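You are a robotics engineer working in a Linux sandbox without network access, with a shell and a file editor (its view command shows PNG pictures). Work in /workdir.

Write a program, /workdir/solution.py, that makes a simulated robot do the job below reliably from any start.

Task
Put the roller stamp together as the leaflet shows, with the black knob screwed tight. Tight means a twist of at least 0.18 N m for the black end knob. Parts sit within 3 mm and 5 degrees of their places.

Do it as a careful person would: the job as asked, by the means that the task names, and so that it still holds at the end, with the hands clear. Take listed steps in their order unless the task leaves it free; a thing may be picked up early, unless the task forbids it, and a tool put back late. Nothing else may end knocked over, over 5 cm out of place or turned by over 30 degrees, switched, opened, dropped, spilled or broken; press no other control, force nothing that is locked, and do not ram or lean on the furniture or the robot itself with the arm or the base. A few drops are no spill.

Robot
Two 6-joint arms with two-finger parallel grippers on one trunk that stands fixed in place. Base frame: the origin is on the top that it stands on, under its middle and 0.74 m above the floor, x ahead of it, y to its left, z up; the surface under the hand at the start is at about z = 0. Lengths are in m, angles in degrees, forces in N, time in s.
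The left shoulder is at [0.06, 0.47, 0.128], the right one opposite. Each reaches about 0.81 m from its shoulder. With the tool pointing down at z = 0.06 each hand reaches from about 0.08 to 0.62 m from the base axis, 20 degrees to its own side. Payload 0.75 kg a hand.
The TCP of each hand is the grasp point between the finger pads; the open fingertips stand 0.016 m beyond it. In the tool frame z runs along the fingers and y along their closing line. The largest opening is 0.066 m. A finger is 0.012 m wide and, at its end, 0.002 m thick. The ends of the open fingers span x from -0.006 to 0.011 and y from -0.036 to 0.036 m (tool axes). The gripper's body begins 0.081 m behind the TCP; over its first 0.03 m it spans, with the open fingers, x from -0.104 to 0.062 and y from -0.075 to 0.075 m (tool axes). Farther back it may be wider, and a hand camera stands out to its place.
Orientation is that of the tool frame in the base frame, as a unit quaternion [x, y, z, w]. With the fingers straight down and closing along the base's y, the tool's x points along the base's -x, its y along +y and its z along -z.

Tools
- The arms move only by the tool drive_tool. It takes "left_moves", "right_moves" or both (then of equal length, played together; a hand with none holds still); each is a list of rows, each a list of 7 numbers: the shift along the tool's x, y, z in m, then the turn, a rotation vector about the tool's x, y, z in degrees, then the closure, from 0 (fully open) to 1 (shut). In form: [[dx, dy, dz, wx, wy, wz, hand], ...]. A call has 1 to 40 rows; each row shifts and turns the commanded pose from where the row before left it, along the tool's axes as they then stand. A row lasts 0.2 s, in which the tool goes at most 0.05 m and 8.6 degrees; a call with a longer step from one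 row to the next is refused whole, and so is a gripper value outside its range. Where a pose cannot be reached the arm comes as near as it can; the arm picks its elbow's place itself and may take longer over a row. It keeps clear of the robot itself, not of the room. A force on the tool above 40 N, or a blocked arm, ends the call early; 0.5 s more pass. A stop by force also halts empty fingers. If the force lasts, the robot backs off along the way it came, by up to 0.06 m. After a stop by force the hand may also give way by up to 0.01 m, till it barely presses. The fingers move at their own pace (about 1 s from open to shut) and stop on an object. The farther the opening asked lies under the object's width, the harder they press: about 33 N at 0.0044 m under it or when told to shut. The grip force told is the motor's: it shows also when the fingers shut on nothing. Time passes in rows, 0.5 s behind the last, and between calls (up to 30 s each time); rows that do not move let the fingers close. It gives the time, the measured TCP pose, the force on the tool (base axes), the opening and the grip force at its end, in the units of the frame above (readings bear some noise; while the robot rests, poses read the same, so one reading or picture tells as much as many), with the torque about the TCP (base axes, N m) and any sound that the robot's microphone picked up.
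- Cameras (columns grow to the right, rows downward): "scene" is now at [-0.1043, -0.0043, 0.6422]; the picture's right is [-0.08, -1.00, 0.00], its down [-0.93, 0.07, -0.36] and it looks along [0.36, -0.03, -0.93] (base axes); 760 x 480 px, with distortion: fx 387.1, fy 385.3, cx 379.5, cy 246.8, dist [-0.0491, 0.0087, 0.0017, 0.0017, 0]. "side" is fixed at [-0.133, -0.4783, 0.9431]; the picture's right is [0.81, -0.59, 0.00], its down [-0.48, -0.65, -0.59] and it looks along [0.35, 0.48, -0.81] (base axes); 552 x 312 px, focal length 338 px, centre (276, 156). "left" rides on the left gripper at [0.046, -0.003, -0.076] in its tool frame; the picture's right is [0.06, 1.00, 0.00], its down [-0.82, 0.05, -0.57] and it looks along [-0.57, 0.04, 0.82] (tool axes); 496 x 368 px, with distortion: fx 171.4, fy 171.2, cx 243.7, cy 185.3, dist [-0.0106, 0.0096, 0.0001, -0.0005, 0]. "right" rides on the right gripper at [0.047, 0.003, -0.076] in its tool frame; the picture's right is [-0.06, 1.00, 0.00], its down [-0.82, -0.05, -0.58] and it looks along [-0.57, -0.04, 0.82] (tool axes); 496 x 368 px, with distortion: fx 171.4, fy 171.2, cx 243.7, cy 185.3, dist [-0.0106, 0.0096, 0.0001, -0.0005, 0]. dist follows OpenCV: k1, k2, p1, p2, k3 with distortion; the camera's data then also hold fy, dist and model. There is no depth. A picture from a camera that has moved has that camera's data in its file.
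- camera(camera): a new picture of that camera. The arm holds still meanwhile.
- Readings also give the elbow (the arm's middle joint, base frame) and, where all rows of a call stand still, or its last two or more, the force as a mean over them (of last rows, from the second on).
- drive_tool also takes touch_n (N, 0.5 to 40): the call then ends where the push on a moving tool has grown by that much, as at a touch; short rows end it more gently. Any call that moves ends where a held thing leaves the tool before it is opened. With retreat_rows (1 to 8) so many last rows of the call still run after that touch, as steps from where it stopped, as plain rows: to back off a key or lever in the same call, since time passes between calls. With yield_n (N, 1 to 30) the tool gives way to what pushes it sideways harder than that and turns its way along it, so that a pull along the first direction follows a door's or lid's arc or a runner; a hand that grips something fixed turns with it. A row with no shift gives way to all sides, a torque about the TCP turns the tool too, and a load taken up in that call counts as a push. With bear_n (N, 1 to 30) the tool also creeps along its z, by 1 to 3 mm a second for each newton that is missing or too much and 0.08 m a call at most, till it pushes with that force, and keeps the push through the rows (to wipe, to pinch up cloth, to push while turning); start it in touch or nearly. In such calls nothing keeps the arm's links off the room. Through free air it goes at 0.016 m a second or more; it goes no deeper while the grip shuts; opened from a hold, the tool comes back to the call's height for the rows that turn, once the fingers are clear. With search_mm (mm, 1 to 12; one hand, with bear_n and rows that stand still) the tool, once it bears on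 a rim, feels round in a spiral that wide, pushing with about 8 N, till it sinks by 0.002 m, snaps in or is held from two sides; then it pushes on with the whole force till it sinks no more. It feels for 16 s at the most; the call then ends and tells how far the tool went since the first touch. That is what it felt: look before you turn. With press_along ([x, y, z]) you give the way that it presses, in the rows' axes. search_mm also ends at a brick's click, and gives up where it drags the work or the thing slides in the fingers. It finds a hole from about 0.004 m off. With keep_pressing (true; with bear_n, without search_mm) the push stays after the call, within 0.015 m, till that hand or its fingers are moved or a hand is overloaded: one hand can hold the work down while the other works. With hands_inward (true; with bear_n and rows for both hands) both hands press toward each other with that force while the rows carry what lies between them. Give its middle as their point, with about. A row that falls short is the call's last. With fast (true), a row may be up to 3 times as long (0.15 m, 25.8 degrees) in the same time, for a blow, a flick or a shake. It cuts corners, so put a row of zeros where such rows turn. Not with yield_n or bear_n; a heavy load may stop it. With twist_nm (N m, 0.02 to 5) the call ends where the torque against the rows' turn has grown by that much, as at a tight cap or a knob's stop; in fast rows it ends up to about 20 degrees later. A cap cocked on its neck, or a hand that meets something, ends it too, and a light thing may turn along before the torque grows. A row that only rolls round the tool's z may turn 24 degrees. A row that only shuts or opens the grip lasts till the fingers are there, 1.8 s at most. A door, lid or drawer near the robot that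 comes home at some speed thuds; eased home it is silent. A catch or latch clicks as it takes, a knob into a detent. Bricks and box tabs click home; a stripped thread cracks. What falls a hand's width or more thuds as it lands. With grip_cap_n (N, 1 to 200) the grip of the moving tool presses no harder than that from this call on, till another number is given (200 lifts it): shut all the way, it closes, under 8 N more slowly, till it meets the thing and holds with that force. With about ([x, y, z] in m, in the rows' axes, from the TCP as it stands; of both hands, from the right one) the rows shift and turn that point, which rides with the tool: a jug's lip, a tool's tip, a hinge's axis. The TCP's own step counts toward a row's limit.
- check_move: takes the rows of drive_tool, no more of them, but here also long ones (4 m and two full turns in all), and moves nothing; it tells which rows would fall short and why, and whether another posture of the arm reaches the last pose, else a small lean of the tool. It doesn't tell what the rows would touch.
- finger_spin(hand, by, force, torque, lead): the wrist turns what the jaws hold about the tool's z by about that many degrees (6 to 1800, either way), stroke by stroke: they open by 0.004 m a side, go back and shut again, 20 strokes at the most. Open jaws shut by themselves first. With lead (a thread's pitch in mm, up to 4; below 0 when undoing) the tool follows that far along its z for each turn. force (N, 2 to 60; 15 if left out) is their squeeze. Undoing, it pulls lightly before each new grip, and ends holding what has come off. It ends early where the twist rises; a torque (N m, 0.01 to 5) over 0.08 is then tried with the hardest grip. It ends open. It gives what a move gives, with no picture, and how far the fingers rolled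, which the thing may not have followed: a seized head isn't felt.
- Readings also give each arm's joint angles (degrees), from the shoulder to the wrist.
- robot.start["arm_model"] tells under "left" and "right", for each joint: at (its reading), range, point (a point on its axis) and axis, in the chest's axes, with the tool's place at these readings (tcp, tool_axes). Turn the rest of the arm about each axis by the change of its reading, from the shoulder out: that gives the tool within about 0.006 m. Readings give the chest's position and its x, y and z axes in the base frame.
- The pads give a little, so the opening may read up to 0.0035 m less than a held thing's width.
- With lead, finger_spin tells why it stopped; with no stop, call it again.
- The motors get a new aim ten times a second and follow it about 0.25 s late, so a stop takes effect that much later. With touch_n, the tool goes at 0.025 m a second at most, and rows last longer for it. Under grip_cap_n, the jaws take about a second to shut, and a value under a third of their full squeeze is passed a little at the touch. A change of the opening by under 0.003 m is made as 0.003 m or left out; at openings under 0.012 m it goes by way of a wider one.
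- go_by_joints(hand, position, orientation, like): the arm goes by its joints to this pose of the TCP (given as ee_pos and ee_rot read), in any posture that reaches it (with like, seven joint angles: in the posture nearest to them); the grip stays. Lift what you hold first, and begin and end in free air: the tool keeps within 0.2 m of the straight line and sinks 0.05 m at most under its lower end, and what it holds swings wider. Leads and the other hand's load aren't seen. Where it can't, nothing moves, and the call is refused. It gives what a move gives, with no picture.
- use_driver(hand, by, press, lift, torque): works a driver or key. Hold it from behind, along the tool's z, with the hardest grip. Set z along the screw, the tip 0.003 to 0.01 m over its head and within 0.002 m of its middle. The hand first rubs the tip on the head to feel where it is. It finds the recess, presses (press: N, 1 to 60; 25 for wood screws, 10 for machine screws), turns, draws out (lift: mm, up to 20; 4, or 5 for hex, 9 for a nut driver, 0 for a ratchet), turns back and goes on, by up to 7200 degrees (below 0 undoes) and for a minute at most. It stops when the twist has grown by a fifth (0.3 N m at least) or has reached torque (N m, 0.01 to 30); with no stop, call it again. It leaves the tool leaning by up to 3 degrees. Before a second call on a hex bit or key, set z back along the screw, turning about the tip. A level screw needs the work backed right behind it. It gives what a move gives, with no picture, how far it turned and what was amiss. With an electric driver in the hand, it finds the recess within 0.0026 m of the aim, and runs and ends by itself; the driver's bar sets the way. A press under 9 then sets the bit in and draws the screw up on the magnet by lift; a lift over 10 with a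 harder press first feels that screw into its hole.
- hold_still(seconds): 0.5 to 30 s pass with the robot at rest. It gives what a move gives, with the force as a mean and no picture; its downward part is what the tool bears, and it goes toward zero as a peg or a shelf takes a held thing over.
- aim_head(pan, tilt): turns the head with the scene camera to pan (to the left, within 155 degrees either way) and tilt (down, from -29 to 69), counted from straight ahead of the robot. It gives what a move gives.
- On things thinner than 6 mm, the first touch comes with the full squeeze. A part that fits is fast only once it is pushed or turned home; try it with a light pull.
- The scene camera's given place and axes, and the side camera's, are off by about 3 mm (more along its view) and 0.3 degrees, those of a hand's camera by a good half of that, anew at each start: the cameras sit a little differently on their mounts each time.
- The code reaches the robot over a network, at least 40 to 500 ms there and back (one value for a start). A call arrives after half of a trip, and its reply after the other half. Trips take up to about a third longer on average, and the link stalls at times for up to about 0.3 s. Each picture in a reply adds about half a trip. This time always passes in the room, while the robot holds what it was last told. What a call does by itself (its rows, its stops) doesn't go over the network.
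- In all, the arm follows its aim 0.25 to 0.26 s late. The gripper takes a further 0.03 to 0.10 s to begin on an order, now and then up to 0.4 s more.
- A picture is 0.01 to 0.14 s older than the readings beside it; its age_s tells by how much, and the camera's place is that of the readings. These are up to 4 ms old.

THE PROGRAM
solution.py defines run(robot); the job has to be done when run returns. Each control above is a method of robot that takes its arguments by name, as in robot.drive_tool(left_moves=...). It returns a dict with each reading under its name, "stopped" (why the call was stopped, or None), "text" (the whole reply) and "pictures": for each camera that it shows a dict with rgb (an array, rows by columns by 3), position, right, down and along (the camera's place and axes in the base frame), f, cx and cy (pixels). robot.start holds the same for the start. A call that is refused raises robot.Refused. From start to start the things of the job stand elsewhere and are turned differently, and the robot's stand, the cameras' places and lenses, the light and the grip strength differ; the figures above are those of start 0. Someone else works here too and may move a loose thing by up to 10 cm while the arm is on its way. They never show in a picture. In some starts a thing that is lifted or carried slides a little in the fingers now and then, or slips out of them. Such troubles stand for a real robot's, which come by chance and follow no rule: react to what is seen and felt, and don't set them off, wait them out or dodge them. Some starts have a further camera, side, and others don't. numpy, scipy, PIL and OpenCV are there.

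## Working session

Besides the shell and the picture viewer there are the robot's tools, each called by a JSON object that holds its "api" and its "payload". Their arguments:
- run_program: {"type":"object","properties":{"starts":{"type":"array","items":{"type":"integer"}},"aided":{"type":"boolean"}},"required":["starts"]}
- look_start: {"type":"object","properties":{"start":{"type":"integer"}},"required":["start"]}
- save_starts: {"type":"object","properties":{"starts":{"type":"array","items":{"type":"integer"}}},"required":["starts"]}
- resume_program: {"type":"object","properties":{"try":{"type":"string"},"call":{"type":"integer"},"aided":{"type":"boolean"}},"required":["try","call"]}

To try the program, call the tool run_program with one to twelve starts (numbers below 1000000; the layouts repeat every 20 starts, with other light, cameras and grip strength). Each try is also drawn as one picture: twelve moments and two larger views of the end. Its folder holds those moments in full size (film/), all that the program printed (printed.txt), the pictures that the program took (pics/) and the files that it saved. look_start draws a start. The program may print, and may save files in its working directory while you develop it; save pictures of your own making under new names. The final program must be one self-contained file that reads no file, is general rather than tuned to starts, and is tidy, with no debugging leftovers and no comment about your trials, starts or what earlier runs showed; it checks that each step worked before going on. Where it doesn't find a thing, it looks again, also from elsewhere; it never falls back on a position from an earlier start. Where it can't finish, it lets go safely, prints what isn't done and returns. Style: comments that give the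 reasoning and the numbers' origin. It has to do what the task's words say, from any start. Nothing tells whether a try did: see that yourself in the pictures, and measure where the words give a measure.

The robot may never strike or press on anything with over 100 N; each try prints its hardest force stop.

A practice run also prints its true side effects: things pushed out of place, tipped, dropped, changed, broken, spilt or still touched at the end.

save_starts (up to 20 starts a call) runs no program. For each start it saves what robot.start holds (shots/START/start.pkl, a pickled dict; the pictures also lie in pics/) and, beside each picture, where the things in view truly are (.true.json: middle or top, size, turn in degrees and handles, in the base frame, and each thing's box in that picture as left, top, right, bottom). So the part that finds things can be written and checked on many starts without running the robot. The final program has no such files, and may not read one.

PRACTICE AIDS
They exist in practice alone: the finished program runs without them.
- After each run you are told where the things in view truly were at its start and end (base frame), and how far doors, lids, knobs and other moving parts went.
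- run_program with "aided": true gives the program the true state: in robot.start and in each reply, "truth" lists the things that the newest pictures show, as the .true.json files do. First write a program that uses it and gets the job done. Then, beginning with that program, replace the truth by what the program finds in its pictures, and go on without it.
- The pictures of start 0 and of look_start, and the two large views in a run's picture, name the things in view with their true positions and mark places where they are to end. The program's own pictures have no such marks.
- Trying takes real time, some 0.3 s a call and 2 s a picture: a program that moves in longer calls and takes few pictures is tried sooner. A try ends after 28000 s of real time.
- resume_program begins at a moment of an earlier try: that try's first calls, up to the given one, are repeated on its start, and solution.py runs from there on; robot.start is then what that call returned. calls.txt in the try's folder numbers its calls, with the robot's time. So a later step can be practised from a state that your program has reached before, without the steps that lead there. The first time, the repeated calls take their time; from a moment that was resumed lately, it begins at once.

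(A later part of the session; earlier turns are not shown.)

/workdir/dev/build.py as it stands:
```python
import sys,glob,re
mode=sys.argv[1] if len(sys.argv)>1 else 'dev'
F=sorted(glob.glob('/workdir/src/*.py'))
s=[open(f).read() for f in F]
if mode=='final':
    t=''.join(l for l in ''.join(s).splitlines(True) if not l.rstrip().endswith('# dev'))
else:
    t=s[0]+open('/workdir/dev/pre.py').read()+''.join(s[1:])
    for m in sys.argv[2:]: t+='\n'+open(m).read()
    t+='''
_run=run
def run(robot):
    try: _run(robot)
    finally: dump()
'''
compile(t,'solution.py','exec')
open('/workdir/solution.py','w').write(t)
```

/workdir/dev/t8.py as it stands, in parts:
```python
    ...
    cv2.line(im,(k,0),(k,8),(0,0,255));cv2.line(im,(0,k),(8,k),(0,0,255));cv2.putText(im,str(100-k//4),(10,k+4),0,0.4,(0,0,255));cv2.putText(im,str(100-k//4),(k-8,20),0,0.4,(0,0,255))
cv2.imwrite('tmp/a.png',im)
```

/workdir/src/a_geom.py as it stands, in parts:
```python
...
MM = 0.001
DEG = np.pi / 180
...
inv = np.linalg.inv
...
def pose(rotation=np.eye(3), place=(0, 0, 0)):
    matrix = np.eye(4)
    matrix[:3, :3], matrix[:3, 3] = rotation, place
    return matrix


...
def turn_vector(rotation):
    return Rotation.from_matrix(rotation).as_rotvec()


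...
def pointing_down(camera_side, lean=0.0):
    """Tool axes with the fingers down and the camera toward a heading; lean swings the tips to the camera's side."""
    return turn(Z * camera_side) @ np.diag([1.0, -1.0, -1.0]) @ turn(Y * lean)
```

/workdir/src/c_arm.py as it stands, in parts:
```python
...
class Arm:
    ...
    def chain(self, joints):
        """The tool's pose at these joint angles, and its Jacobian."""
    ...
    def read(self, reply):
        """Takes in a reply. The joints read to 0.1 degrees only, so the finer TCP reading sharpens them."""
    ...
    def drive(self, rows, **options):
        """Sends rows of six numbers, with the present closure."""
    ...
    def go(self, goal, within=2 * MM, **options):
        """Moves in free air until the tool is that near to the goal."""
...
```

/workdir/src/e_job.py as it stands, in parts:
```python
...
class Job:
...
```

{"api": "run_program", "payload": {"starts": [1], "aided": true}}

```text
start 1: the program ran to its end; ended at 425 s after 258 calls; force stops 0; side effects: none; picture: runs/007_start1/film.png
truly, at the start (base frame, m): roller stamp body middle [0.187, 0.054, 0.036], turned -142.0 degrees; teal dot wheel middle [0.203, 0.326, 0.014], turned -66.0 degrees; white spacer middle [0.274, -0.16, 0.01], turned 66.0 degrees; yellow star wheel middle [0.337, 0.296, 0.015], turned 105.0 degrees; white spacer middle [0.297, -0.254, 0.013], turned -113.0 degrees; pink heart wheel middle [0.217, 0.189, 0.015], turned -140.0 degrees; side plate middle [0.201, -0.217, 0.012], turned 59.0 degrees; black end knob middle [0.181, -0.332, 0.017], turned -66.0 degrees; spacer board middle [0.254, -0.256, 0.009], turned -94.0 degrees; roller stamp leaflet middle [0.519, -0.103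, 0.133], turned -90.0 degrees; wheel board middle [0.262, 0.225, 0.005], turned -95.0 degrees
truly, at the end (base frame, m): 
24 -0.27 -0.43  0.29 -0.25  0.  ] | 0.64
  [30] approach pink wheel score 0.64 n 360 at [219.92 191.34  15.35] tilt 0.4 | err [2.92 2.34 0.35] true tilt 0 | moved [0.16 0.31 0.1  0.32 0.11 0.  ] | 0.63
   closed: width 42.9 force 18.4
  [31] held  score 0.45 n 120 at [ 3.94 -0.06 12.05] tilt 179.7 | moved [ 0.94 -0.06 -0.25 -0.22 -0.22 -0.  ]
== side plate
   find side plate [(0.98, [206.0, -218.0])]
  [32] first side plate score 0.60 n 195 at [ 205.18 -218.54   11.87] tilt 0.9 | err [ 1.18  0.46 -0.13] true tilt 0 yaw err -0.3
  [33] second side plate score 0.57 n 308 at [ 204.81 -218.23   12.18] tilt 0.0 | err [0.81 0.77 0.18] true tilt 0 yaw err -0.3
  [34] neighbour second spacer score 0.14 n 55 at [ 272.54 -163.26   26.89] tilt 77.5 | err [-1.46 -3.26 -3.11] true tilt 27
   grip: cost 0.60 tilt 0 open 0.044800000000000006 in hand 0
  [35] approach side plate score 0.57 n 504 at [ 204.68 -218.41   11.69] tilt 0.2 | err [ 0.68  0.59 -0.31] true tilt 0 yaw err -0.2 | moved [-0.13 -0.18 -0.49 -0.15 -0.05  0.03] | 0.56
  [36] approach side plate score 0.54 n 504 at [ 204.92 -218.31   11.94] tilt 0.3 | err [ 0.92  0.69 -0.06] true tilt 0 yaw err -0.3 | moved [ 0.24  0.1   0.25  0.08 -0.18 -0.07] | 0.53
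  [37] approach side plate score 0.54 n 565 at [ 204.78 -218.16   11.89] tilt 0.2 | err [ 0.78  0.84 -0.11] true tilt 0 yaw err -0.3 | moved [-0.14  0.15 -0.06  0.19  0.16  0.01] | 0.53
   closed: width 31.1 force 18.3
  [38] held  score 0.45 n 175 at [ 2.53  0.02 14.98] tilt 178.4 | moved [-0.47  0.02  0.18  0.81  1.43  0.19]
== knob
   find knob [(0.76, [188.0, -334.0])]
  [39] first knob score 0.30 n 86 at [ 184.71 -333.18   17.33] tilt 3.0 | err [ 0.71 -0.18  0.33] true tilt 0
  [40] second knob score 0.33 n 172 at [ 184.28 -332.7    17.65] tilt 4.4 | err [0.28 0.3  0.65] true tilt 0
   grip: cost 0.23 tilt 4 open 0.0388 in hand 0
  [41] approach knob score 0.34 n 258 at [ 184.05 -332.58   17.71] tilt 4.2 | err [0.05 0.42 0.71] true tilt 0 | moved [-0.23  0.12  0.06 -0.25  2.07 -0.13] | 0.4
  [42] approach knob score 0.35 n 258 at [ 184.36 -332.34   19.18] tilt 3.3 | err [0.36 0.66 2.18] true tilt 0 | moved [ 0.31  0.23  1.47 -0.78 -0.34 -0.27] | 0.36
  [43] approach knob score 0.34 n 258 at [ 183.67 -332.75   18.36] tilt 2.3 | err [-0.33  0.25  1.36] true tilt 0 | moved [-0.69 -0.41 -0.82 -1.31  0.57 -0.38] | 0.33
   closed: width 24.6 force 18.6
  [44] held  score 0.30 n 86 at [-1.78 -0.2  10.73] tilt 179.8 | moved [-1.78 -0.2  -0.97  0.13 -0.16 -0.01]
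```

```bash
cd /workdir; cat runs/007_start1/printed.txt | cut -c1-200; ls runs/007_start1
```

```text
   find teal wheel [(0.88, [206.0, 329.0])]
   find first spacer [(1.51, [302.0, -251.0]), (1.36, [276.0, -154.0]), (0.4, [20.0, -364.0])]
   find yellow wheel [(0.91, [342.0, 301.0])]
   find second spacer [(1.51, [302.0, -251.0]), (1.36, [276.0, -154.0]), (0.4, [20.0, -364.0])]
   find pink wheel [(0.94, [222.0, 193.0])]
   find side plate [(0.93, [204.0, -215.0])]
   find knob [(0.83, [188.0, -334.0]), (0.41, [213.0, 307.0])]
   board 0 0 0.32 86 [-19.78 -15.48   0.51  -2.06   2.91   3.78]
   board 1 0 0.33 122 [ 1.28  0.18 -0.35 -0.3   0.26  0.07]
   board 2 0 0.29 122 [ 0.98 -0.43  0.48 -0.06 -0.2  -0.01]
   board 3 0 0.25 72 [ 0.15 -1.42  1.25 -0.34 -0.12 -0.09]
   board 3 1 0.0 0 [0. 0. 0. 0. 0. 0.]
   board 4 0 0.31 105 [-1.36 -0.12 -0.13  0.02 -0.1   0.07]
   board 4 1 0.0 0 [0. 0. 0. 0. 0. 0.]
   board 5 0 0.36 97 [-0.53  0.97  1.06 -0.05  0.21  0.21]
   board 5 1 0.0 0 [0. 0. 0. 0. 0. 0.]
   board 6 0 0.0 0 [0. 0. 0. 0. 0. 0.]
   board 6 1 0.29 125 [ 2.44  2.41  0.41 -0.12 -0.14  0.24]
   board 7 0 0.24 44 [ 1.19 -0.59 -1.17 -0.11  0.01 -0.19]
   board 7 1 0.12 23 [-0.36 -0.51  0.36  0.03 -0.01 -0.01]
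   board 8 0 0.42 105 [ 0.52 -0.13 -2.69 -0.52  0.03 -0.14]
   board 8 1 0.0 0 [0. 0. 0. 0. 0. 0.]
calibrated left 9 0.061 [ 0.96  0.51 -0.45 -4.28  0.31 -1.47] [ 0.    0.73  0.26 -0.8  -0.1  -0.  ]
   board 0 1 0.27 91 [-10.69   7.46  -0.33   1.48   0.75   1.27]
   board 1 1 0.22 119 [ 0.37  0.02 -0.22  0.86 -0.8  -0.02]
   board 2 1 0.26 117 [ 0.28  0.61 -0.11  0.42 -0.54 -0.  ]
   board 3 0 0.0 0 [0. 0. 0. 0. 0. 0.]
   board 3 1 0.25 88 [-1.21  0.3   0.35  0.27 -0.31  0.21]
   board 4 0 0.0 0 [0. 0. 0. 0. 0. 0.]
   board 4 1 0.23 105 [ 0.25 -1.08 -0.91  0.38 -0.15  0.07]
   board 5 0 0.0 0 [0. 0. 0. 0. 0. 0.]
   board 5 1 0.18 91 [ 0.2  -0.02  0.99  0.15 -0.16 -0.03]
   board 6 0 0.29 119 [-2.21 -3.43  2.39  0.35  0.09 -0.18]
   board 6 1 0.0 0 [0. 0. 0. 0. 0. 0.]
   board 7 0 0.2 31 [-0.71 -0.66 -0.53  0.03 -0.03  0.07]
   board 7 1 0.12 29 [ 2.55  0.39 -0.04 -0.02  0.02 -0.07]
   board 8 0 0.0 0 [0. 0. 0. 0. 0. 0.]
   board 8 1 0.14 121 [ 1.92 -0.34 -1.23  0.33  0.06  0.09]
calibrated right 8 0.049 [-0.24  0.18 -0.49 -1.52  1.    1.41] [ 0.   -0.37 -0.48  0.09 -0.26  0.  ]
== teal wheel
   find teal wheel [(0.95, [207.0, 328.0])]
  [0] first teal wheel score 0.61 n 120 at [205.34 328.15  14.15] tilt 19.7 | err [2.34 2.15 0.15] true tilt 20
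  [1] second teal wheel score 0.61 n 240 at [205.29 328.45  13.5 ] tilt 20.0 | err [ 2.29  2.45 -0.5 ] true tilt 20
   grip: cost 0.43 tilt 20 open 0.058800000000000005 in hand 0
  [2] approach teal wheel score 0.56 n 360 at [206.27 328.08  15.07] tilt 21.2 | err [3.27 2.08 1.07] true tilt 20 | moved [ 0.97 -0.37  1.57 -1.18 -1.1   0.43] | 0.58
  [3] approach teal wheel score 0.55 n 360 at [206.32 328.24  14.63] tilt 20.9 | err [3.32 2.24 0.63] true tilt 20 | moved [ 0.06  0.16 -0.44  0.27  0.51 -0.2 ] | 0.57
  [4] approach teal wheel score 0.56 n 360 at [205.64 328.3   14.15] tilt 20.7 | err [2.64 2.3  0.15] true tilt 20 | moved [-0.68  0.05 -0.48  0.26  1.18 -0.45] | 0.54
   closed: width 44.3 force 19.3
  [5] held  score 0.42 n 120 at [ 2.18  0.06 11.61] tilt 179.8 | moved [-0.82  0.06 -0.69 -0.09 -0.23 -0.  ]
== first spacer
   find first spacer [(1.89, [296.0, -256.0])]
  [6] first first spacer score 0.82 n 84 at [ 298.38 -256.29   13.38] tilt 0.4 | err [ 1.38 -2.29  0.38] true tilt 0
  [7] second first spacer score 0.79 n 168 at [ 298.06 -255.37   12.72] tilt 1.3 | err [ 1.06 -1.37 -0.28] true tilt 0
   grip: cost 0.62 tilt 1 open 0.0412 in hand 0
  [8] approach first spacer score 0.78 n 252 at [ 297.92 -256.11   13.37] tilt 0.2 | err [ 0.92 -2.11  0.37] true tilt 0 | moved [-0.13 -0.74  0.65 -1.15  0.22  0.  ] | 0.76
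  [9] approach first spacer score 0.74 n 252 at [ 297.85 -255.84   13.28] tilt 0.4 | err [ 0.85 -1.84  0.28] true tilt 0 | moved [-0.07  0.27 -0.09  0.14 -0.26 -0.  ] | 0.7
  [10] approach first spacer score 0.72 n 252 at [ 298.18 -255.6    13.49] tilt 0.5 | err [ 1.18 -1.6   0.49] true tilt 0 | moved [ 0.33  0.24  0.21  0.11 -0.09  0.  ] | 0.72
   closed: width 27.0 force 18.9
  [11] held  score 0.32 n 84 at [ 2.04  0.03 13.18] tilt 179.0 | moved [-0.96  0.03 -1.12 -0.41 -0.93 -0.  ]
== yellow wheel
   find yellow wheel [(0.92, [341.0, 299.0])]
  [12] first yellow wheel score 0.75 n 120 at [339.81 299.53  16.73] tilt 1.5 | err [2.81 3.53 1.73] true tilt 0
  [13] second yellow wheel score 0.73 n 240 at [339.89 299.25  15.88] tilt 1.5 | err [2.89 3.25 0.88] true tilt 0
   grip: cost 0.37 tilt 2 open 0.058800000000000005 in hand 0
  [14] approach yellow wheel score 0.68 n 360 at [340.24 299.38  15.83] tilt 1.5 | err [3.24 3.38 0.83] true tilt 0 | moved [ 0.34  0.14 -0.05  0.05 -0.18  0.01] | 0.63
  [15] approach yellow wheel score 0.64 n 360 at [340.13 299.67  15.54] tilt 1.0 | err [3.13 3.67 0.54] true tilt 0 | moved [-0.11  0.28 -0.29  0.44  0.38 -0.01] | 0.58
  [16] approach yellow wheel score 0.60 n 360 at [340.07 299.84  15.71] tilt 0.9 | err [3.07 3.84 0.71] true tilt 0 | moved [-0.06  0.18  0.17  0.16  0.2  -0.  ] | 0.59
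   closed: width 44.3 force 18.4
  [17] held  score 0.54 n 120 at [ 2.11 -0.   11.93] tilt 179.6 | moved [-0.89 -0.   -0.37  0.21 -0.32  0.  ]
== second spacer
   find second spacer [(1.6, [275.0, -161.0])]
  [18] first second spacer score 0.72 n 84 at [ 276.65 -162.12    9.81] tilt 27.3 | err [ 1.65 -2.12 -0.19] true tilt 27
  [19] second second spacer score 0.69 n 168 at [ 275.94 -161.68    9.91] tilt 27.2 | err [ 0.94 -1.68 -0.09] true tilt 27
  [20] neighbour first spacer score 0.71 n 45 at [ 301.81 -253.86   13.07] tilt 0.8 | err [ 0.81 -0.86  0.07] true tilt 0
  [21] neighbour side plate score 0.58 n 113 at [ 206.28 -218.61   12.22] tilt 2.7 | err [ 2.28 -0.61  0.22] true tilt 0 yaw err -0.4
   grip: cost 0.59 tilt 27 open 0.0412 in hand 0
  [22] approach second spacer score 0.67 n 252 at [ 276.36 -161.82    9.57] tilt 27.1 | err [ 1.36 -1.82 -0.43] true tilt 27 | moved [ 0.42 -0.14 -0.34  0.13 -0.19  0.09] | 0.63
  [23] approach second spacer score 0.63 n 252 at [ 276.24 -161.99    9.44] tilt 27.4 | err [ 1.24 -1.99 -0.56] true tilt 27 | moved [-0.11 -0.17 -0.13 -0.28  0.08 -0.03] | 0.58
  [24] approach second spacer score 0.59 n 252 at [ 276.11 -162.06    9.16] tilt 27.3 | err [ 1.11 -1.06 -0.84] true tilt 27 | moved [-0.14 -0.08 -0.27  0.09  0.91 -0.47] | 0.56
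   closed: width 27.0 force 18.8
  [25] held  score 0.23 n 84 at [ 4.06 -0.18 14.25] tilt 179.7 | moved [ 1.06 -0.18 -0.05  0.   -0.28 -0.  ]
TROUBLE the second spacer doesn't sit in the fingers
== pink wheel
   find pink wheel [(0.94, [221.0, 190.0])]
  [26] first pink wheel score 0.78 n 120 at [219.41 191.57  16.2 ] tilt 0.8 | err [2.41 2.57 1.2 ] true tilt 0
  [27] second pink wheel score 0.69 n 240 at [219.46 191.54  15.7 ] tilt 0.8 | err [2.46 2.54 0.7 ] true tilt 0
   grip: cost 0.43 tilt 1 open 0.058800000000000005 in hand 0
  [28] approach pink wheel score 0.68 n 360 at [219.51 191.29  15.68] tilt 0.8 | err [2.51 2.29 0.68] true tilt 0 | moved [ 0.06 -0.25 -0.01 -0.   -0.44  0.01] | 0.68
  [29] approach pink wheel score 0.63 n 360 at [219.76 191.03  15.25] tilt 0.6 | err [2.76 2.03 0.25] true tilt 0 | moved [ 0.24 -0.27 -0.43  0.29 -0.25  0.  ] | 0.64
  [30] approach pink wheel score 0.64 n 360 at [219.92 191.34  15.35] tilt 0.4 | err [2.92 2.34 0.35] true tilt 0 | moved [0.16 0.31 0.1  0.32 0.11 0.  ] | 0.63
   closed: width 42.9 force 18.4
  [31] held  score 0.45 n 120 at [ 3.94 -0.06 12.05] tilt 179.7 | moved [ 0.94 -0.06 -0.25 -0.22 -0.22 -0.  ]
== side plate
   find side plate [(0.98, [206.0, -218.0])]
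  [32] first side plate score 0.60 n 195 at [ 205.18 -218.54   11.87] tilt 0.9 | err [ 1.18  0.46 -0.13] true tilt 0 yaw err -0.3
  [33] second side plate score 0.57 n 308 at [ 204.81 -218.23   12.18] tilt 0.0 | err [0.81 0.77 0.18] true tilt 0 yaw err -0.3
  [34] neighbour second spacer score 0.14 n 55 at [ 272.54 -163.26   26.89] tilt 77.5 | err [-1.46 -3.26 -3.11] true tilt 27
   grip: cost 0.60 tilt 0 open 0.044800000000000006 in hand 0
  [35] approach side plate score 0.57 n 504 at [ 204.68 -218.41   11.69] tilt 0.2 | err [ 0.68  0.59 -0.31] true tilt 0 yaw err -0.2 | moved [-0.13 -0.18 -0.49 -0.15 -0.05  0.03] | 0.56
  [36] approach side plate score 0.54 n 504 at [ 204.92 -218.31   11.94] tilt 0.3 | err [ 0.92  0.69 -0.06] true tilt 0 yaw err -0.3 | moved [ 0.24  0.1   0.25  0.08 -0.18 -0.07] | 0.53
  [37] approach side plate score 0.54 n 565 at [ 204.78 -218.16   11.89] tilt 0.2 | err [ 0.78  0.84 -0.11] true tilt 0 yaw err -0.3 | moved [-0.14  0.15 -0.06  0.19  0.16  0.01] | 0.53
   closed: width 31.1 force 18.3
  [38] held  score 0.45 n 175 at [ 2.53  0.02 14.98] tilt 178.4 | moved [-0.47  0.02  0.18  0.81  1.43  0.19]
== knob
   find knob [(0.76, [188.0, -334.0])]
  [39] first knob score 0.30 n 86 at [ 184.71 -333.18   17.33] tilt 3.0 | err [ 0.71 -0.18  0.33] true tilt 0
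  [40] second knob score 0.33 n 172 at [ 184.28 -332.7    17.65] tilt 4.4 | err [0.28 0.3  0.65] true tilt 0
   grip: cost 0.23 tilt 4 open 0.0388 in hand 0
  [41] approach knob score 0.34 n 258 at [ 184.05 -332.58   17.71] tilt 4.2 | err [0.05 0.42 0.71] true tilt 0 | moved [-0.23  0.12  0.06 -0.25  2.07 -0.13] | 0.4
  [42] approach knob score 0.35 n 258 at [ 184.36 -332.34   19.18] tilt 3.3 | err [0.36 0.66 2.18] true tilt 0 | moved [ 0.31  0.23  1.47 -0.78 -0.34 -0.27] | 0.36
  [43] approach knob score 0.34 n 258 at [ 183.67 -332.75   18.36] tilt 2.3 | err [-0.33  0.25  1.36] true tilt 0 | moved [-0.69 -0.41 -0.82 -1.31  0.57 -0.38] | 0.33
   closed: width 24.6 force 18.6
  [44] held  score 0.30 n 86 at [-1.78 -0.2  10.73] tilt 179.8 | moved [-1.78 -0.2  -0.97  0.13 -0.16 -0.01]
calls.txt
film
film.png
fits0.jpg
fits1.jpg
log.pkl
pics
printed.txt
solution.py
```

View /workdir/runs/007_start1/fits0.jpg

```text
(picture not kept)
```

```bash
cd /workdir; python - <<'E'
import pickle,numpy as np
np.set_printoptions(precision=2, suppress=True, linewidth=200)
L,_=pickle.load(open('runs/007_start1/log.pkl','rb'))
D=np.pi/180
for l in L[62:135]:
    print(l['side'][0],l['n'],'dq',(l['last']-l['first'])/D,'miss',(l['last']-l['q'])/D,'err',l['err']/np.r_[[1e-3]*3,[D]*3],l['F'])
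E
```

```text
r 1 dq [ 0.03  0.3   0.27 -0.31  0.1   0.03] miss [-0.12 -0.29 -0.09  0.06 -0.01 -0.46] err [-1.21 -0.43 -1.98 -0.3   0.26 -0.3 ] [0.8, 0.0, 2.5]
r 1 dq [-0.12 -0.29 -0.09  0.06 -0.01 -0.46] miss [-0.14  0.32  0.25  0.   -0.07 -0.43] err [ 0.97  1.93  2.78  0.33 -0.36 -0.29] [-0.1, 0.5, -3.5]
r 1 dq [-0.14  0.32  0.25  0.   -0.07 -0.43] miss [ 0.08 -0.25  0.03 -0.03  0.39  0.33] err [ 1.06  0.46 -1.25  0.13 -0.11  0.22] [0.2, 2.0, 3.1]
r 3 dq [-0.   -2.54 -1.46 -0.03  4.    0.04] miss [ 0.07  0.08  0.51  0.29 -0.1   0.14] err [ 3.13  1.14  2.57  0.15 -0.52  0.24] [-1.0, 0.8, -4.7]
r 3 dq [ 0.    2.5   1.49  0.01 -3.98 -0.02] miss [ 0.01 -0.21 -0.    0.01  0.12  0.21] err [ 0.09 -0.05 -1.19 -0.07  0.06  0.2 ] [0.7, 1.4, 2.9]
r 3 dq [-0.01 -3.18 -1.79 -0.01  4.96  0.01] miss [-0.01  0.42  0.04  0.42  0.32 -0.19] err [ 2.15  0.44  2.55  0.26 -0.81  0.06] [-1.0, -0.5, -5.1]
r 3 dq [ 0.   -5.83 -6.28  0.03 12.1  -0.06] miss [ 0.07  0.37  0.27  0.05 -0.39  0.12] err [ 0.49 -0.27  3.37  0.13 -0.22  0.07] [-0.1, 0.7, -4.3]
r 24 dq [ -41.18   -7.14  -12.38    0.28   21.52 -139.06] miss [ 0.01 -0.43  0.12 -0.69 -0.3  -0.15] err [ 0.1   2.34 -1.57  0.69  0.6  -0.19] [-5.1, 0.3, -3.7]
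l 6 dq [ 31.51  13.75   5.16  -0.51 -19.2    1.41] miss [ 0.18 -0.61  0.77  0.57 -0.65 -0.71] err [3.04 1.64 0.02 0.71 0.14 0.68] [-5.1, 3.0, -1.2]
l 2 dq [ 0.18  3.03  5.37  0.57 -8.89 -0.71] miss [ 0.17 -0.43  0.45  0.23 -0.14  0.19] err [ 2.48  0.51 -0.57  0.22 -0.01 -0.14] [0.2, 0.1, 2.3]
l 29 dq [  2.14   3.01  -2.33  -3.02  13.79 168.45] miss [ 0.13 -0.71  0.53  0.28  0.12  0.57] err [ 3.33 -0.15 -2.06  0.12  0.02 -0.57] [-4.5, 3.2, -0.2]
l 4 dq [ -2.31  -7.7   11.41   4.94 -19.21  -7.61] miss [ 0.15 -0.01  0.11  0.29 -0.24  0.15] err [ 0.72  1.48  0.41  0.27 -0.01 -0.16] [5.9, -4.4, -1.4]
l 3 dq [ 0.25  1.89  1.39  0.17 -3.55  0.26] miss [ 0.04 -0.38 -0.38 -0.01  0.26 -0.11] err [-1.82  1.36 -3.75  0.26  0.44  0.16] [1.2, 0.8, 2.0]
l 1 dq [ 0.04 -0.38 -0.38 -0.01  0.26 -0.11] miss [-0.01  0.21 -0.25 -0.12  0.33 -0.04] err [-0.33 -0.21  0.16 -0.23 -0.2   0.12] [0.4, -0.6, -4.3]
l 2 dq [ 0.12  2.07  0.18 -0.33 -1.42  0.18] miss [-0.05 -0.43  0.1  -0.15 -0.11  0.11] err [-0.78 -0.38 -2.03  0.12  0.44 -0.07] [-2.1, 2.2, 8.5]
l 1 dq [-0.05 -0.43  0.1  -0.15 -0.11  0.11] miss [ 0.06 -0.19  0.08  0.16 -0.11  0.01] err [ 0.24  0.7  -0.74  0.21  0.12 -0.06] [4.5, -2.6, -3.1]
l 1 dq [ 0.06 -0.19  0.08  0.16 -0.11  0.01] miss [-0.01  0.29 -0.08  0.19  0.04 -0.49] err [ 0.31  0.37  1.3  -0.   -0.28  0.36] [5.5, -2.2, -2.1]
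l 1 dq [-0.01  0.29 -0.08  0.19  0.04 -0.49] miss [-0.02 -0.17  0.1   0.07 -0.18 -0.18] err [-0.17  0.2  -0.55  0.17  0.19  0.11] [-5.8, 2.6, 0.8]
l 3 dq [-0.   -2.46 -1.45 -0.06  3.92  0.09] miss [ 0.03  0.58 -0.27  0.33 -0.2  -0.31] err [-0.89  1.77  2.12  0.17 -0.22  0.14] [0.2, 0.7, -5.0]
l 3 dq [-0.    2.45  1.49  0.04 -3.94 -0.06] miss [-0.01  0.03 -0.18 -0.11 -0.13  0.  ] err [-1.62  0.53 -0.6   0.07  0.3   0.06] [0.6, -0.5, 2.9]
l 3 dq [-0.06 -3.1  -1.82 -0.06  4.93  0.05] miss [-0.    0.33  0.46  0.35 -0.51 -0.16] err [ 1.9   0.    3.85  0.1  -0.39 -0.05] [0.4, -0.2, -4.3]
l 2 dq [ 0.   -5.49 -6.02 -0.06 11.52  0.13] miss [ 0.09  0.86 -0.12  0.12  0.17 -0.07] err [ 0.56  0.73  4.27 -0.37 -0.84  0.12] [0.2, -0.2, -2.2]
l 28 dq [ -30.57   -7.61  -11.68   -0.39   21.06 -162.58] miss [ 0.2  -0.43 -0.08 -0.52  0.14  0.02] err [ 0.85 -0.76 -2.69 -0.52  0.37  0.21] [-4.2, -1.1, -3.5]
r 10 dq [ 55.93  22.74  -7.46  -0.69 -15.91  -4.23] miss [-0.15 -0.25 -0.13  0.5  -0.46 -0.04] err [-0.8  -2.28 -2.36 -0.96  0.07  0.27] [-4.3, -5.2, -1.3]
r 2 dq [-0.15  2.79  4.32  0.5  -7.94 -0.04] miss [-0.11 -0.35  0.07  0.33 -0.07  0.08] err [ 0.09 -0.26 -2.13 -0.45 -0.05  0.33] [0.6, 1.3, 3.2]
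r 26 dq [  -3.53    2.4    -0.42    6.18   11.61 -155.46] miss [-0.04 -0.44 -0.14  0.03  0.12  0.01] err [-0.69 -0.69 -3.41 -0.38  0.26  0.05] [-0.2, 0.5, 2.1]
r 24 dq [  9.66  12.93 -15.93 -16.7   13.67 138.01] miss [-0.05 -0.66  0.68  0.21 -0.22 -0.17] err [ 1.28  1.67 -1.92 -0.28 -0.16 -0.05] [-3.9, -8.0, 0.3]
r 1 dq [-0.05 -0.66  0.68  0.21 -0.22 -0.17] miss [-0.01 -0.35  0.36  0.01 -0.04 -0.11] err [ 0.59  1.18 -1.14 -0.03 -0.05 -0.09] [4.7, 9.5, -2.8]
r 2 dq [-0.37 -0.35  3.44 -0.3  -3.33  0.17] miss [-0.07  0.14  0.08  0.13 -0.3  -0.19] err [-0.1  -0.17  1.73 -0.14 -0.18 -0.09] [4.9, 8.8, -2.7]
r 1 dq [-0.07  0.14  0.08  0.13 -0.3  -0.19] miss [ 0.1  -0.12 -0.04  0.07  0.2  -0.08] err [ 0.9  -0.3  -1.17  0.01 -0.1  -0.11] [0.7, 0.8, 2.7]
r 1 dq [ 0.1  -0.12 -0.04  0.07  0.2  -0.08] miss [ 0.11 -0.02  0.28 -0.1  -0.1  -0.  ] err [ 0.88  0.76  0.82  0.18 -0.   -0.18] [0.2, 0.2, -4.5]
r 1 dq [ 0.11 -0.02  0.28 -0.1  -0.1  -0.  ] miss [ 0.08  0.08 -0.07 -0.01  0.29  0.01] err [ 0.71  0.3  -0.08  0.28 -0.1  -0.03] [4.8, 8.7, -2.9]
r 2 dq [-0.19  0.47  1.73 -0.2  -1.61  0.22] miss [-0.19 -0.13 -0.07  0.01  0.36 -0.29] err [-0.78  1.14 -1.62  0.14 -0.18 -0.  ] [-0.8, 0.2, 2.7]
r 1 dq [-0.19 -0.13 -0.07  0.01  0.36 -0.29] miss [ 0.11 -0.12  0.41 -0.02 -0.1   0.13] err [ 1.41  1.22  0.59  0.17 -0.02 -0.01] [0.1, -0.8, -5.0]
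r 1 dq [ 0.11 -0.12  0.41 -0.02 -0.1   0.13] miss [ 0.16  0.04  0.29 -0.04 -0.01  0.15] err [ 1.57  0.93  1.1   0.3  -0.05 -0.05] [5.4, 8.8, -2.6]
r 1 dq [ 0.16  0.04  0.29 -0.04 -0.01  0.15] miss [-0.03  0.05 -0.32  0.2   0.23 -0.28] err [-0.03 -1.07 -0.86 -0.12 -0.24 -0.08] [3.6, 2.8, 3.6]
r 1 dq [-0.03  0.05 -0.32  0.2   0.23 -0.28] miss [-0.01  0.03 -0.34 -0.07  0.17 -0.09] err [-0.93 -1.05 -1.14 -0.09  0.1  -0.08] [-4.1, -7.9, 1.8]
r 1 dq [-0.43  0.27 -0.74  0.72  0.6  -0.57] miss [-0.21 -0.16  0.09  0.24 -0.01 -0.34] err [-0.33  0.64 -0.67 -0.18 -0.3   0.03] [-4.7, -7.5, 1.2]
r 1 dq [-0.21 -0.16  0.09  0.24 -0.01 -0.34] miss [ 0.06  0.41 -0.45 -0.07  0.27  0.14] err [-0.39 -1.01  0.94  0.24  0.03  0.07] [4.2, 8.2, -2.2]
r 1 dq [ 0.06  0.41 -0.45 -0.07  0.27  0.14] miss [ 0.13  0.07 -0.09  0.03 -0.01 -0.05] err [ 0.63 -0.9   0.21 -0.04 -0.03 -0.17] [-3.9, -8.1, 0.2]
r 1 dq [ 0.13  0.07 -0.09  0.03 -0.01 -0.05] miss [ 0.11  0.04 -0.04 -0.38  0.14  0.14] err [-0.48  0.35 -0.31  0.29  0.3  -0.16] [-3.0, -6.6, 1.4]
r 3 dq [ 0.   -1.89 -1.02  0.04  2.86 -0.51] miss [ 0.02  0.28 -0.16 -0.16  0.25  0.02] err [-0.26  0.44  0.9   0.4  -0.02 -0.04] [0.7, -2.1, -4.5]
r 3 dq [ 0.52 -0.03 -4.67  0.22  4.71 -0.34] miss [-0.07  0.42 -0.06 -0.14 -0.03 -0.22] err [-0.82  0.48  2.65  0.34 -0.14 -0.19] [-3.8, -9.5, -0.1]
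r 2 dq [ 0.   -3.13 -4.6  -0.14  7.62 -1.31] miss [-0.02  0.74 -0.6   0.04  0.39  0.59] err [-0.58 -1.17  2.37  0.48 -0.    0.62] [-0.8, 0.2, -4.6]
r 12 dq [-61.59 -36.58  24.54   9.81 -12.02  24.57] miss [ 0.84 -0.16  0.5  -1.44 -0.48  1.26] err [0.51 0.59 1.86 1.44 0.11 0.36] [-0.5, -0.1, -3.3]
l 10 dq [ 59.91  11.87   6.88  -0.52 -19.1   -0.27] miss [ 0.11 -0.16 -0.19  0.91 -0.2  -0.08] err [ 2.2   3.36 -1.84  0.9  -0.45 -0.15] [-3.9, 4.4, -0.9]
l 2 dq [ 0.11  3.56  4.43  0.91 -8.55 -0.08] miss [ 0.01 -0.39  0.15  0.4  -0.28  0.12] err [ 0.88  1.02 -1.63  0.62 -0.03 -0.3 ] [1.6, -1.4, 2.9]
l 27 dq [  3.76   2.69  -1.9   -6.58  12.19 156.78] miss [ 0.06 -0.38  0.14  0.    0.4   0.09] err [ 1.04 -1.5  -1.83 -0.16 -0.03 -0.07] [-1.0, 4.9, 0.9]
l 5 dq [ -4.17  -6.41   9.45   7.9  -17.24 -24.17] miss [-0.06  0.46 -0.41 -0.17  0.19 -0.13] err [-1.41  0.76  0.79 -0.28 -0.    0.17] [2.1, -7.0, -1.3]
l 3 dq [ 0.25  2.29  0.99 -0.63 -3.26  0.43] miss [ 0.27 -0.16 -0.48 -0.36  0.23  0.39] err [-0.93  2.56 -2.91  0.21  0.45  0.11] [1.5, 0.3, 1.7]
l 1 dq [ 0.27 -0.16 -0.48 -0.36  0.23  0.39] miss [-0.    0.29 -0.05  0.08 -0.07 -0.18] err [ 0.11  0.25  1.36 -0.11 -0.14  0.13] [0.9, -0.2, -3.7]
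l 1 dq [-0.    0.29 -0.05  0.08 -0.07 -0.18] miss [-0.06 -0.21 -0.04 -0.02  0.42 -0.08] err [ 0.14 -0.97 -1.28 -0.17 -0.08  0.03] [-3.6, 4.5, -0.7]
l 1 dq [-0.06 -0.21 -0.04 -0.02  0.42 -0.08] miss [-0.05  0.48  0.07  0.02 -0.05  0.19] err [ 0.32 -1.02  2.97 -0.43 -0.27 -0.25] [1.3, -2.0, -3.4]
l 1 dq [-0.05  0.48  0.07  0.02 -0.05  0.19] miss [-0.07 -0.19 -0.07  0.01 -0.05 -0.21] err [-0.75  0.61 -1.32  0.26  0.14  0.14] [-0.2, -0.4, 3.4]
l 2 dq [ 0.17  1.56  0.61 -0.46 -2.35  0.33] miss [ 0.04 -0.1  -0.22 -0.13  0.01 -0.06] err [-0.96  1.4  -1.46  0.22  0.25  0.19] [1.7, 0.5, 7.3]
l 1 dq [ 0.04 -0.1  -0.22 -0.13  0.01 -0.06] miss [-0.07  0.42  0.1   0.22 -0.28  0.02] err [ 0.4  -0.25  2.72 -0.12 -0.26 -0.23] [-0.2, -1.1, -4.1]
l 1 dq [-0.07  0.42  0.1   0.22 -0.28  0.02] miss [-0.02 -0.1  -0.2  -0.15  0.01  0.04] err [-1.19  1.09 -1.36  0.2   0.24  0.03] [-0.1, -1.4, 3.3]
l 1 dq [-0.02 -0.1  -0.2  -0.15  0.01  0.04] miss [-0.01  0.28  0.1   0.02 -0.15 -0.28] err [ 0.33 -0.53  1.93 -0.19 -0.12  0.26] [0.5, 0.5, -4.0]
l 1 dq [-0.01  0.28  0.1   0.02 -0.15 -0.28] miss [ 0.1  -0.15 -0.19  0.07  0.18 -0.24] err [ 0.17  1.16 -1.57  0.16  0.04  0.3 ] [-0.2, -0.5, 3.5]
l 1 dq [ 0.09 -0.   -0.42 -0.02  0.6  -0.2 ] miss [ 0.05  0.01 -0.08  0.08 -0.05 -0.03] err [ 0.03  0.86 -0.26  0.13  0.01  0.02] [-1.8, 5.1, 0.3]
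l 1 dq [ 0.05  0.01 -0.08  0.08 -0.05 -0.03] miss [-0.13 -0.38  0.3   0.1  -0.13 -0.01] err [ 0.09 -1.05 -0.9   0.22  0.04 -0.18] [-2.5, 4.5, 0.6]
l 1 dq [-0.13 -0.38  0.3   0.1  -0.13 -0.01] miss [-0.16  0.32 -0.09  0.07  0.03  0.3 ] err [-0.59 -0.39  1.44 -0.19 -0.18 -0.5 ] [2.9, -5.5, -2.3]
l 1 dq [-0.16  0.32 -0.09  0.07  0.03  0.3 ] miss [ 0.18  0.01 -0.12 -0.2   0.23  0.28] err [ 0.44  0.25 -0.4  -0.18  0.07  0.03] [-3.1, 4.8, -0.2]
l 3 dq [-0.   -2.51 -1.47  0.01  3.98 -0.01] miss [ 0.03  0.48  0.06 -0.01 -0.07 -0.21] err [ 0.52 -0.63  2.93 -0.41 -0.23  0.25] [-0.5, -0.3, -5.1]
l 3 dq [ 0.    2.48  1.51 -0.01 -3.99  0.01] miss [ 0.   -0.24 -0.11  0.07 -0.   -0.29] err [-0.43  1.14 -1.79  0.33  0.13  0.25] [1.0, -0.8, 3.5]
l 1 dq [ 0.   -0.24 -0.11  0.07 -0.   -0.29] miss [ 0.01  0.21  0.24 -0.1  -0.03 -0.  ] err [ 0.81 -1.75  2.17 -0.41 -0.15  0.08] [0.5, -0.3, -3.9]
l 1 dq [ 0.01  0.21  0.24 -0.1  -0.03 -0.  ] miss [-0.02 -0.15 -0.16  0.07  0.14  0.1 ] err [-0.35  0.76 -1.46  0.17  0.04 -0.17] [1.0, -1.4, 2.4]
l 3 dq [ 0.   -3.15 -1.83 -0.    4.98  0.  ] miss [-0.1   0.56 -0.08  0.27  0.1  -0.42] err [ 0.49 -0.4   2.8  -0.4  -0.48  0.17] [1.7, 0.5, -4.1]
l 2 dq [-0.   -5.63 -6.11  0.03 11.74 -0.06] miss [-0.08  0.4   0.19  0.04 -0.05 -0.15] err [ 0.23 -0.99  3.17 -0.45 -0.3   0.06] [0.5, -0.5, -4.1]
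l 23 dq [ -59.8    -6.77  -12.86    0.26   21.52 -133.49] miss [ 0.39 -0.37 -0.32 -1.13 -0.12  0.19] err [-1.03 -1.9  -3.57 -1.13  0.81  0.26] [-5.0, 0.1, -3.1]
r 11 dq [ 60.65   6.74  13.84  -1.44 -20.71   1.07] miss [ 0.94 -0.56 -0.04  0.82  0.28 -0.15] err [ 7.02 -3.47 -3.22 -0.66 -0.49 -0.77] [-3.3, -5.3, -0.8]
r 1 dq [ 0.94 -0.56 -0.04  0.82  0.28 -0.15] miss [ 0.02  0.04  0.07  0.54  0.32 -0.05] err [ 2.34  0.4   0.55  0.12 -0.65  0.14] [0.5, -0.4, -4.3]
r 2 dq [ 0.02  4.22  5.02  0.54 -8.8  -0.05] miss [-0.07 -0.63  0.39 -0.18 -0.82  0.55] err [-1.3  -0.45 -1.66 -0.83  0.67  0.52] [1.0, 1.0, 3.2]
```

View /workdir/runs/007_start1/fits1.jpg

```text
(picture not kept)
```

```bash
cd /workdir; cat > dev/lag.py <<'E'
import pickle,numpy as np,sys
import matplotlib; matplotlib.use('Agg'); import matplotlib.pyplot as plt
L,_=pickle.load(open(sys.argv[1]+'/log.pkl','rb'))
D=np.pi/180
fig,ax=plt.subplots(6,2,figsize=(18,13))
for c,side in enumerate(('left','right')):
    l=[x for x in L if x['side']==side]
    dc=np.array([x['last']+x['lag']-x['first']-x['lag0'] for x in l])/D
    dq=np.array([x['q']-x['first'] for x in l])/D
    lag=np.cumsum(dc-dq,0);big=np.abs(dq).max(1)>15
    for j in range(6):
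        a=ax[j,c];a.plot(lag[:,j],'k-',lw=0.3)
        col=['r' if d>0.03 else 'b' if d<-0.03 else 'g' for d in dq[:,j]]
        a.scatter(range(len(l)),lag[:,j],c=col,s=np.clip(np.abs(dq[:,j])*30,8,80))
        for i in np.flatnonzero(big): a.axvline(i,c='y',lw=0.5)
        a.grid(axis='y')
plt.tight_layout();plt.savefig('tmp/a.png',dpi=100)
E
python dev/lag.py runs/007_start1
```

```text
Traceback (most recent call last):
  File "/workdir/dev/lag.py", line 2, in <module>
    import matplotlib; matplotlib.use('Agg'); import matplotlib.pyplot as plt
    ^^^^^^^^^^^^^^^^^
ModuleNotFoundError: No module named 'matplotlib'
```

View /workdir/tmp/a.png

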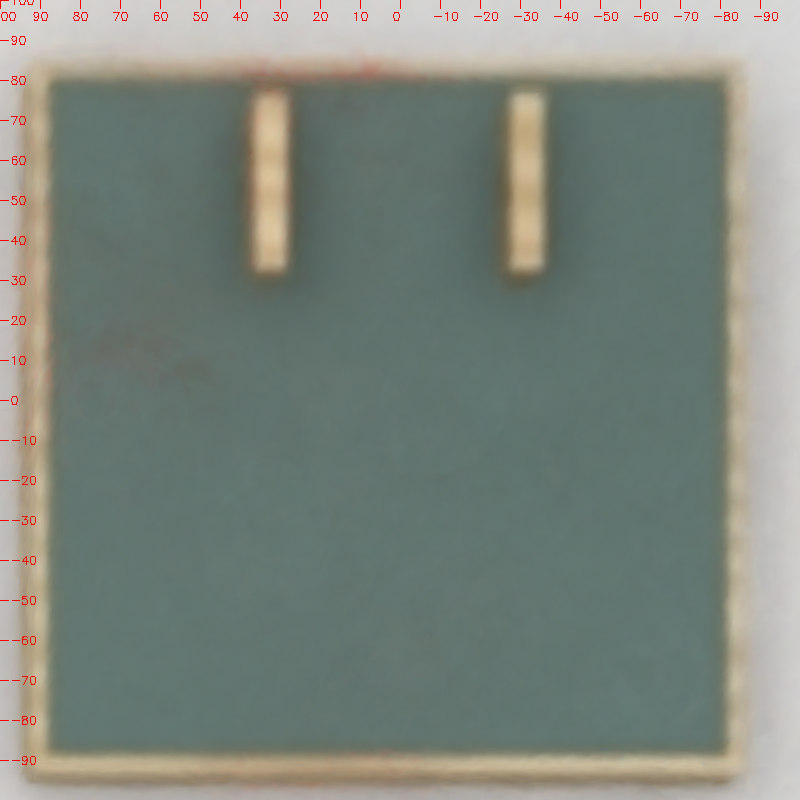

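```bash
cd /workdir; cat > dev/lag.py <<'E'
import pickle,numpy as np,sys,cv2
L,_=pickle.load(open(sys.argv[1]+'/log.pkl','rb'))
D=np.pi/180
im=np.full((1260,1900,3),255,np.uint8)
for c,side in enumerate(('left','right')):
    l=[x for x in L if x['side']==side][:150]
    dc=np.array([x['last']+x['lag']-x['first']-x['lag0'] for x in l])/D
    dq=np.array([x['q']-x['first'] for x in l])/D
    lag=np.cumsum(dc-dq,0);big=np.abs(dq).max(1)>15
    for j in range(6):
        P=np.c_[c*950+20+np.arange(len(l))*910/len(l),j*210+105-(lag[:,j]-np.median(lag[:,j]))*70].astype(int)
        for y in(-1,-.5,0,.5,1): cv2.line(im,(c*950+10,int(j*210+105-y*70)),(c*950+940,int(j*210+105-y*70)),(225,)*3)
        for p in P[big]: cv2.line(im,(int(p[0]),j*210+20),(int(p[0]),j*210+190),(120,220,220))
        cv2.polylines(im,[P.astype(np.int32)],False,(150,)*3)
        for p,d in zip(P,dq[:,j]): cv2.circle(im,tuple(p.tolist()),int(np.clip(2+abs(d)*3,2,5)),(0,0,255) if d>0.03 else (255,0,0) if d<-0.03 else (0,170,0),-1)
cv2.imwrite('tmp/a.png',im)
E
python dev/lag.py runs/007_start1
```

```text
(no output)
```

View /workdir/tmp/a.png

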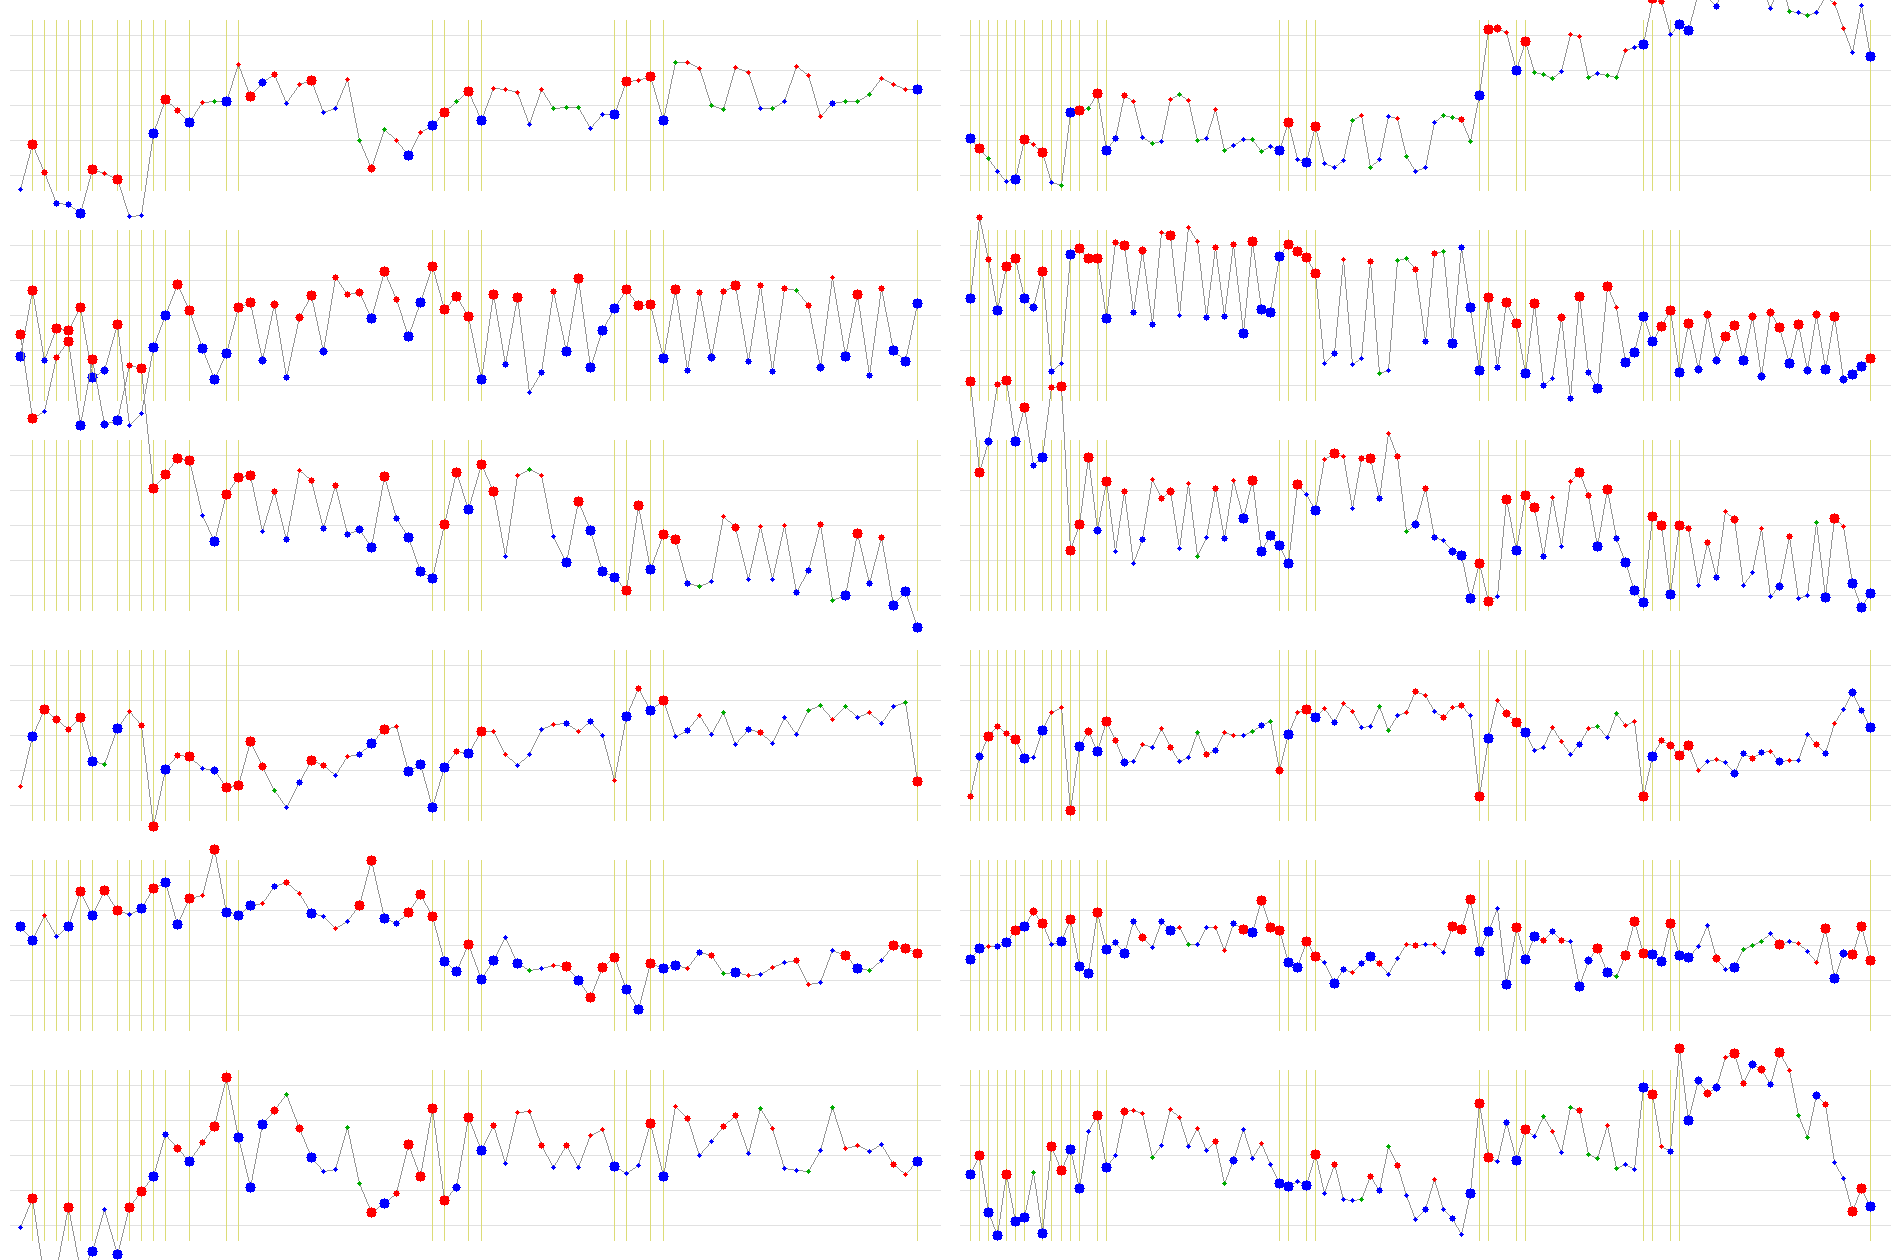

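```bash
cd /workdir; cat > dev/r2.py <<'E'
def run(robot):
    job=Job(robot);a=job.right
    a.go(pose(pointing_down(np.pi),[0.3,-0.3,0.2]))
    a.go(pose(pointing_down(100*DEG),[0.2,-0.1,0.12]))
    q0=a.joints.copy();T0=a.pose;c=q0.copy()
    def rep(tag):
        J=a.chain(a.joints)[1];tau=J.T@np.r_[a.reply['right_ft_force'],a.reply['right_torque']]
        print(tag,'cmd',(c-q0)/DEG,'q',(a.joints-q0)/DEG,'lag',(c-a.joints)/DEG,'tau',tau,'p',(a.pose[:3,3]-T0[:3,3])/MM)
    def step(d,n=1,still=0):
        nonlocal c
        rows=[]
        for i in range(n):
            s=inv(a.chain(c)[0])@a.chain(c+d/n)[0];c=c+d/n
            rows.append([*s[:3,3],*turn_vector(s[:3,:3])/DEG])
        a.drive(rows+[np.zeros(6)]*still)
    for i in range(6): a.drive([np.zeros(6)]);rep('zero')
    for i in range(3): a.read(robot.hold_still(seconds=1));rep('hold')
    for sg in(1,-1,1):
        for i in range(18): step(sg*np.ones(6)*0.12*DEG);rep('step')
        a.read(robot.hold_still(seconds=2));rep('hold')
    for i in range(8): step((-1)**(i+1)*np.ones(6)*1.6*DEG);rep('jump')
    for i in range(8): step((-1)**(i+1)*np.ones(6)*1.6*DEG,8);rep('slow')
    print(a.reply['text'])
E
python dev/build.py dev dev/r2.py
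```

```text
(no output)
```

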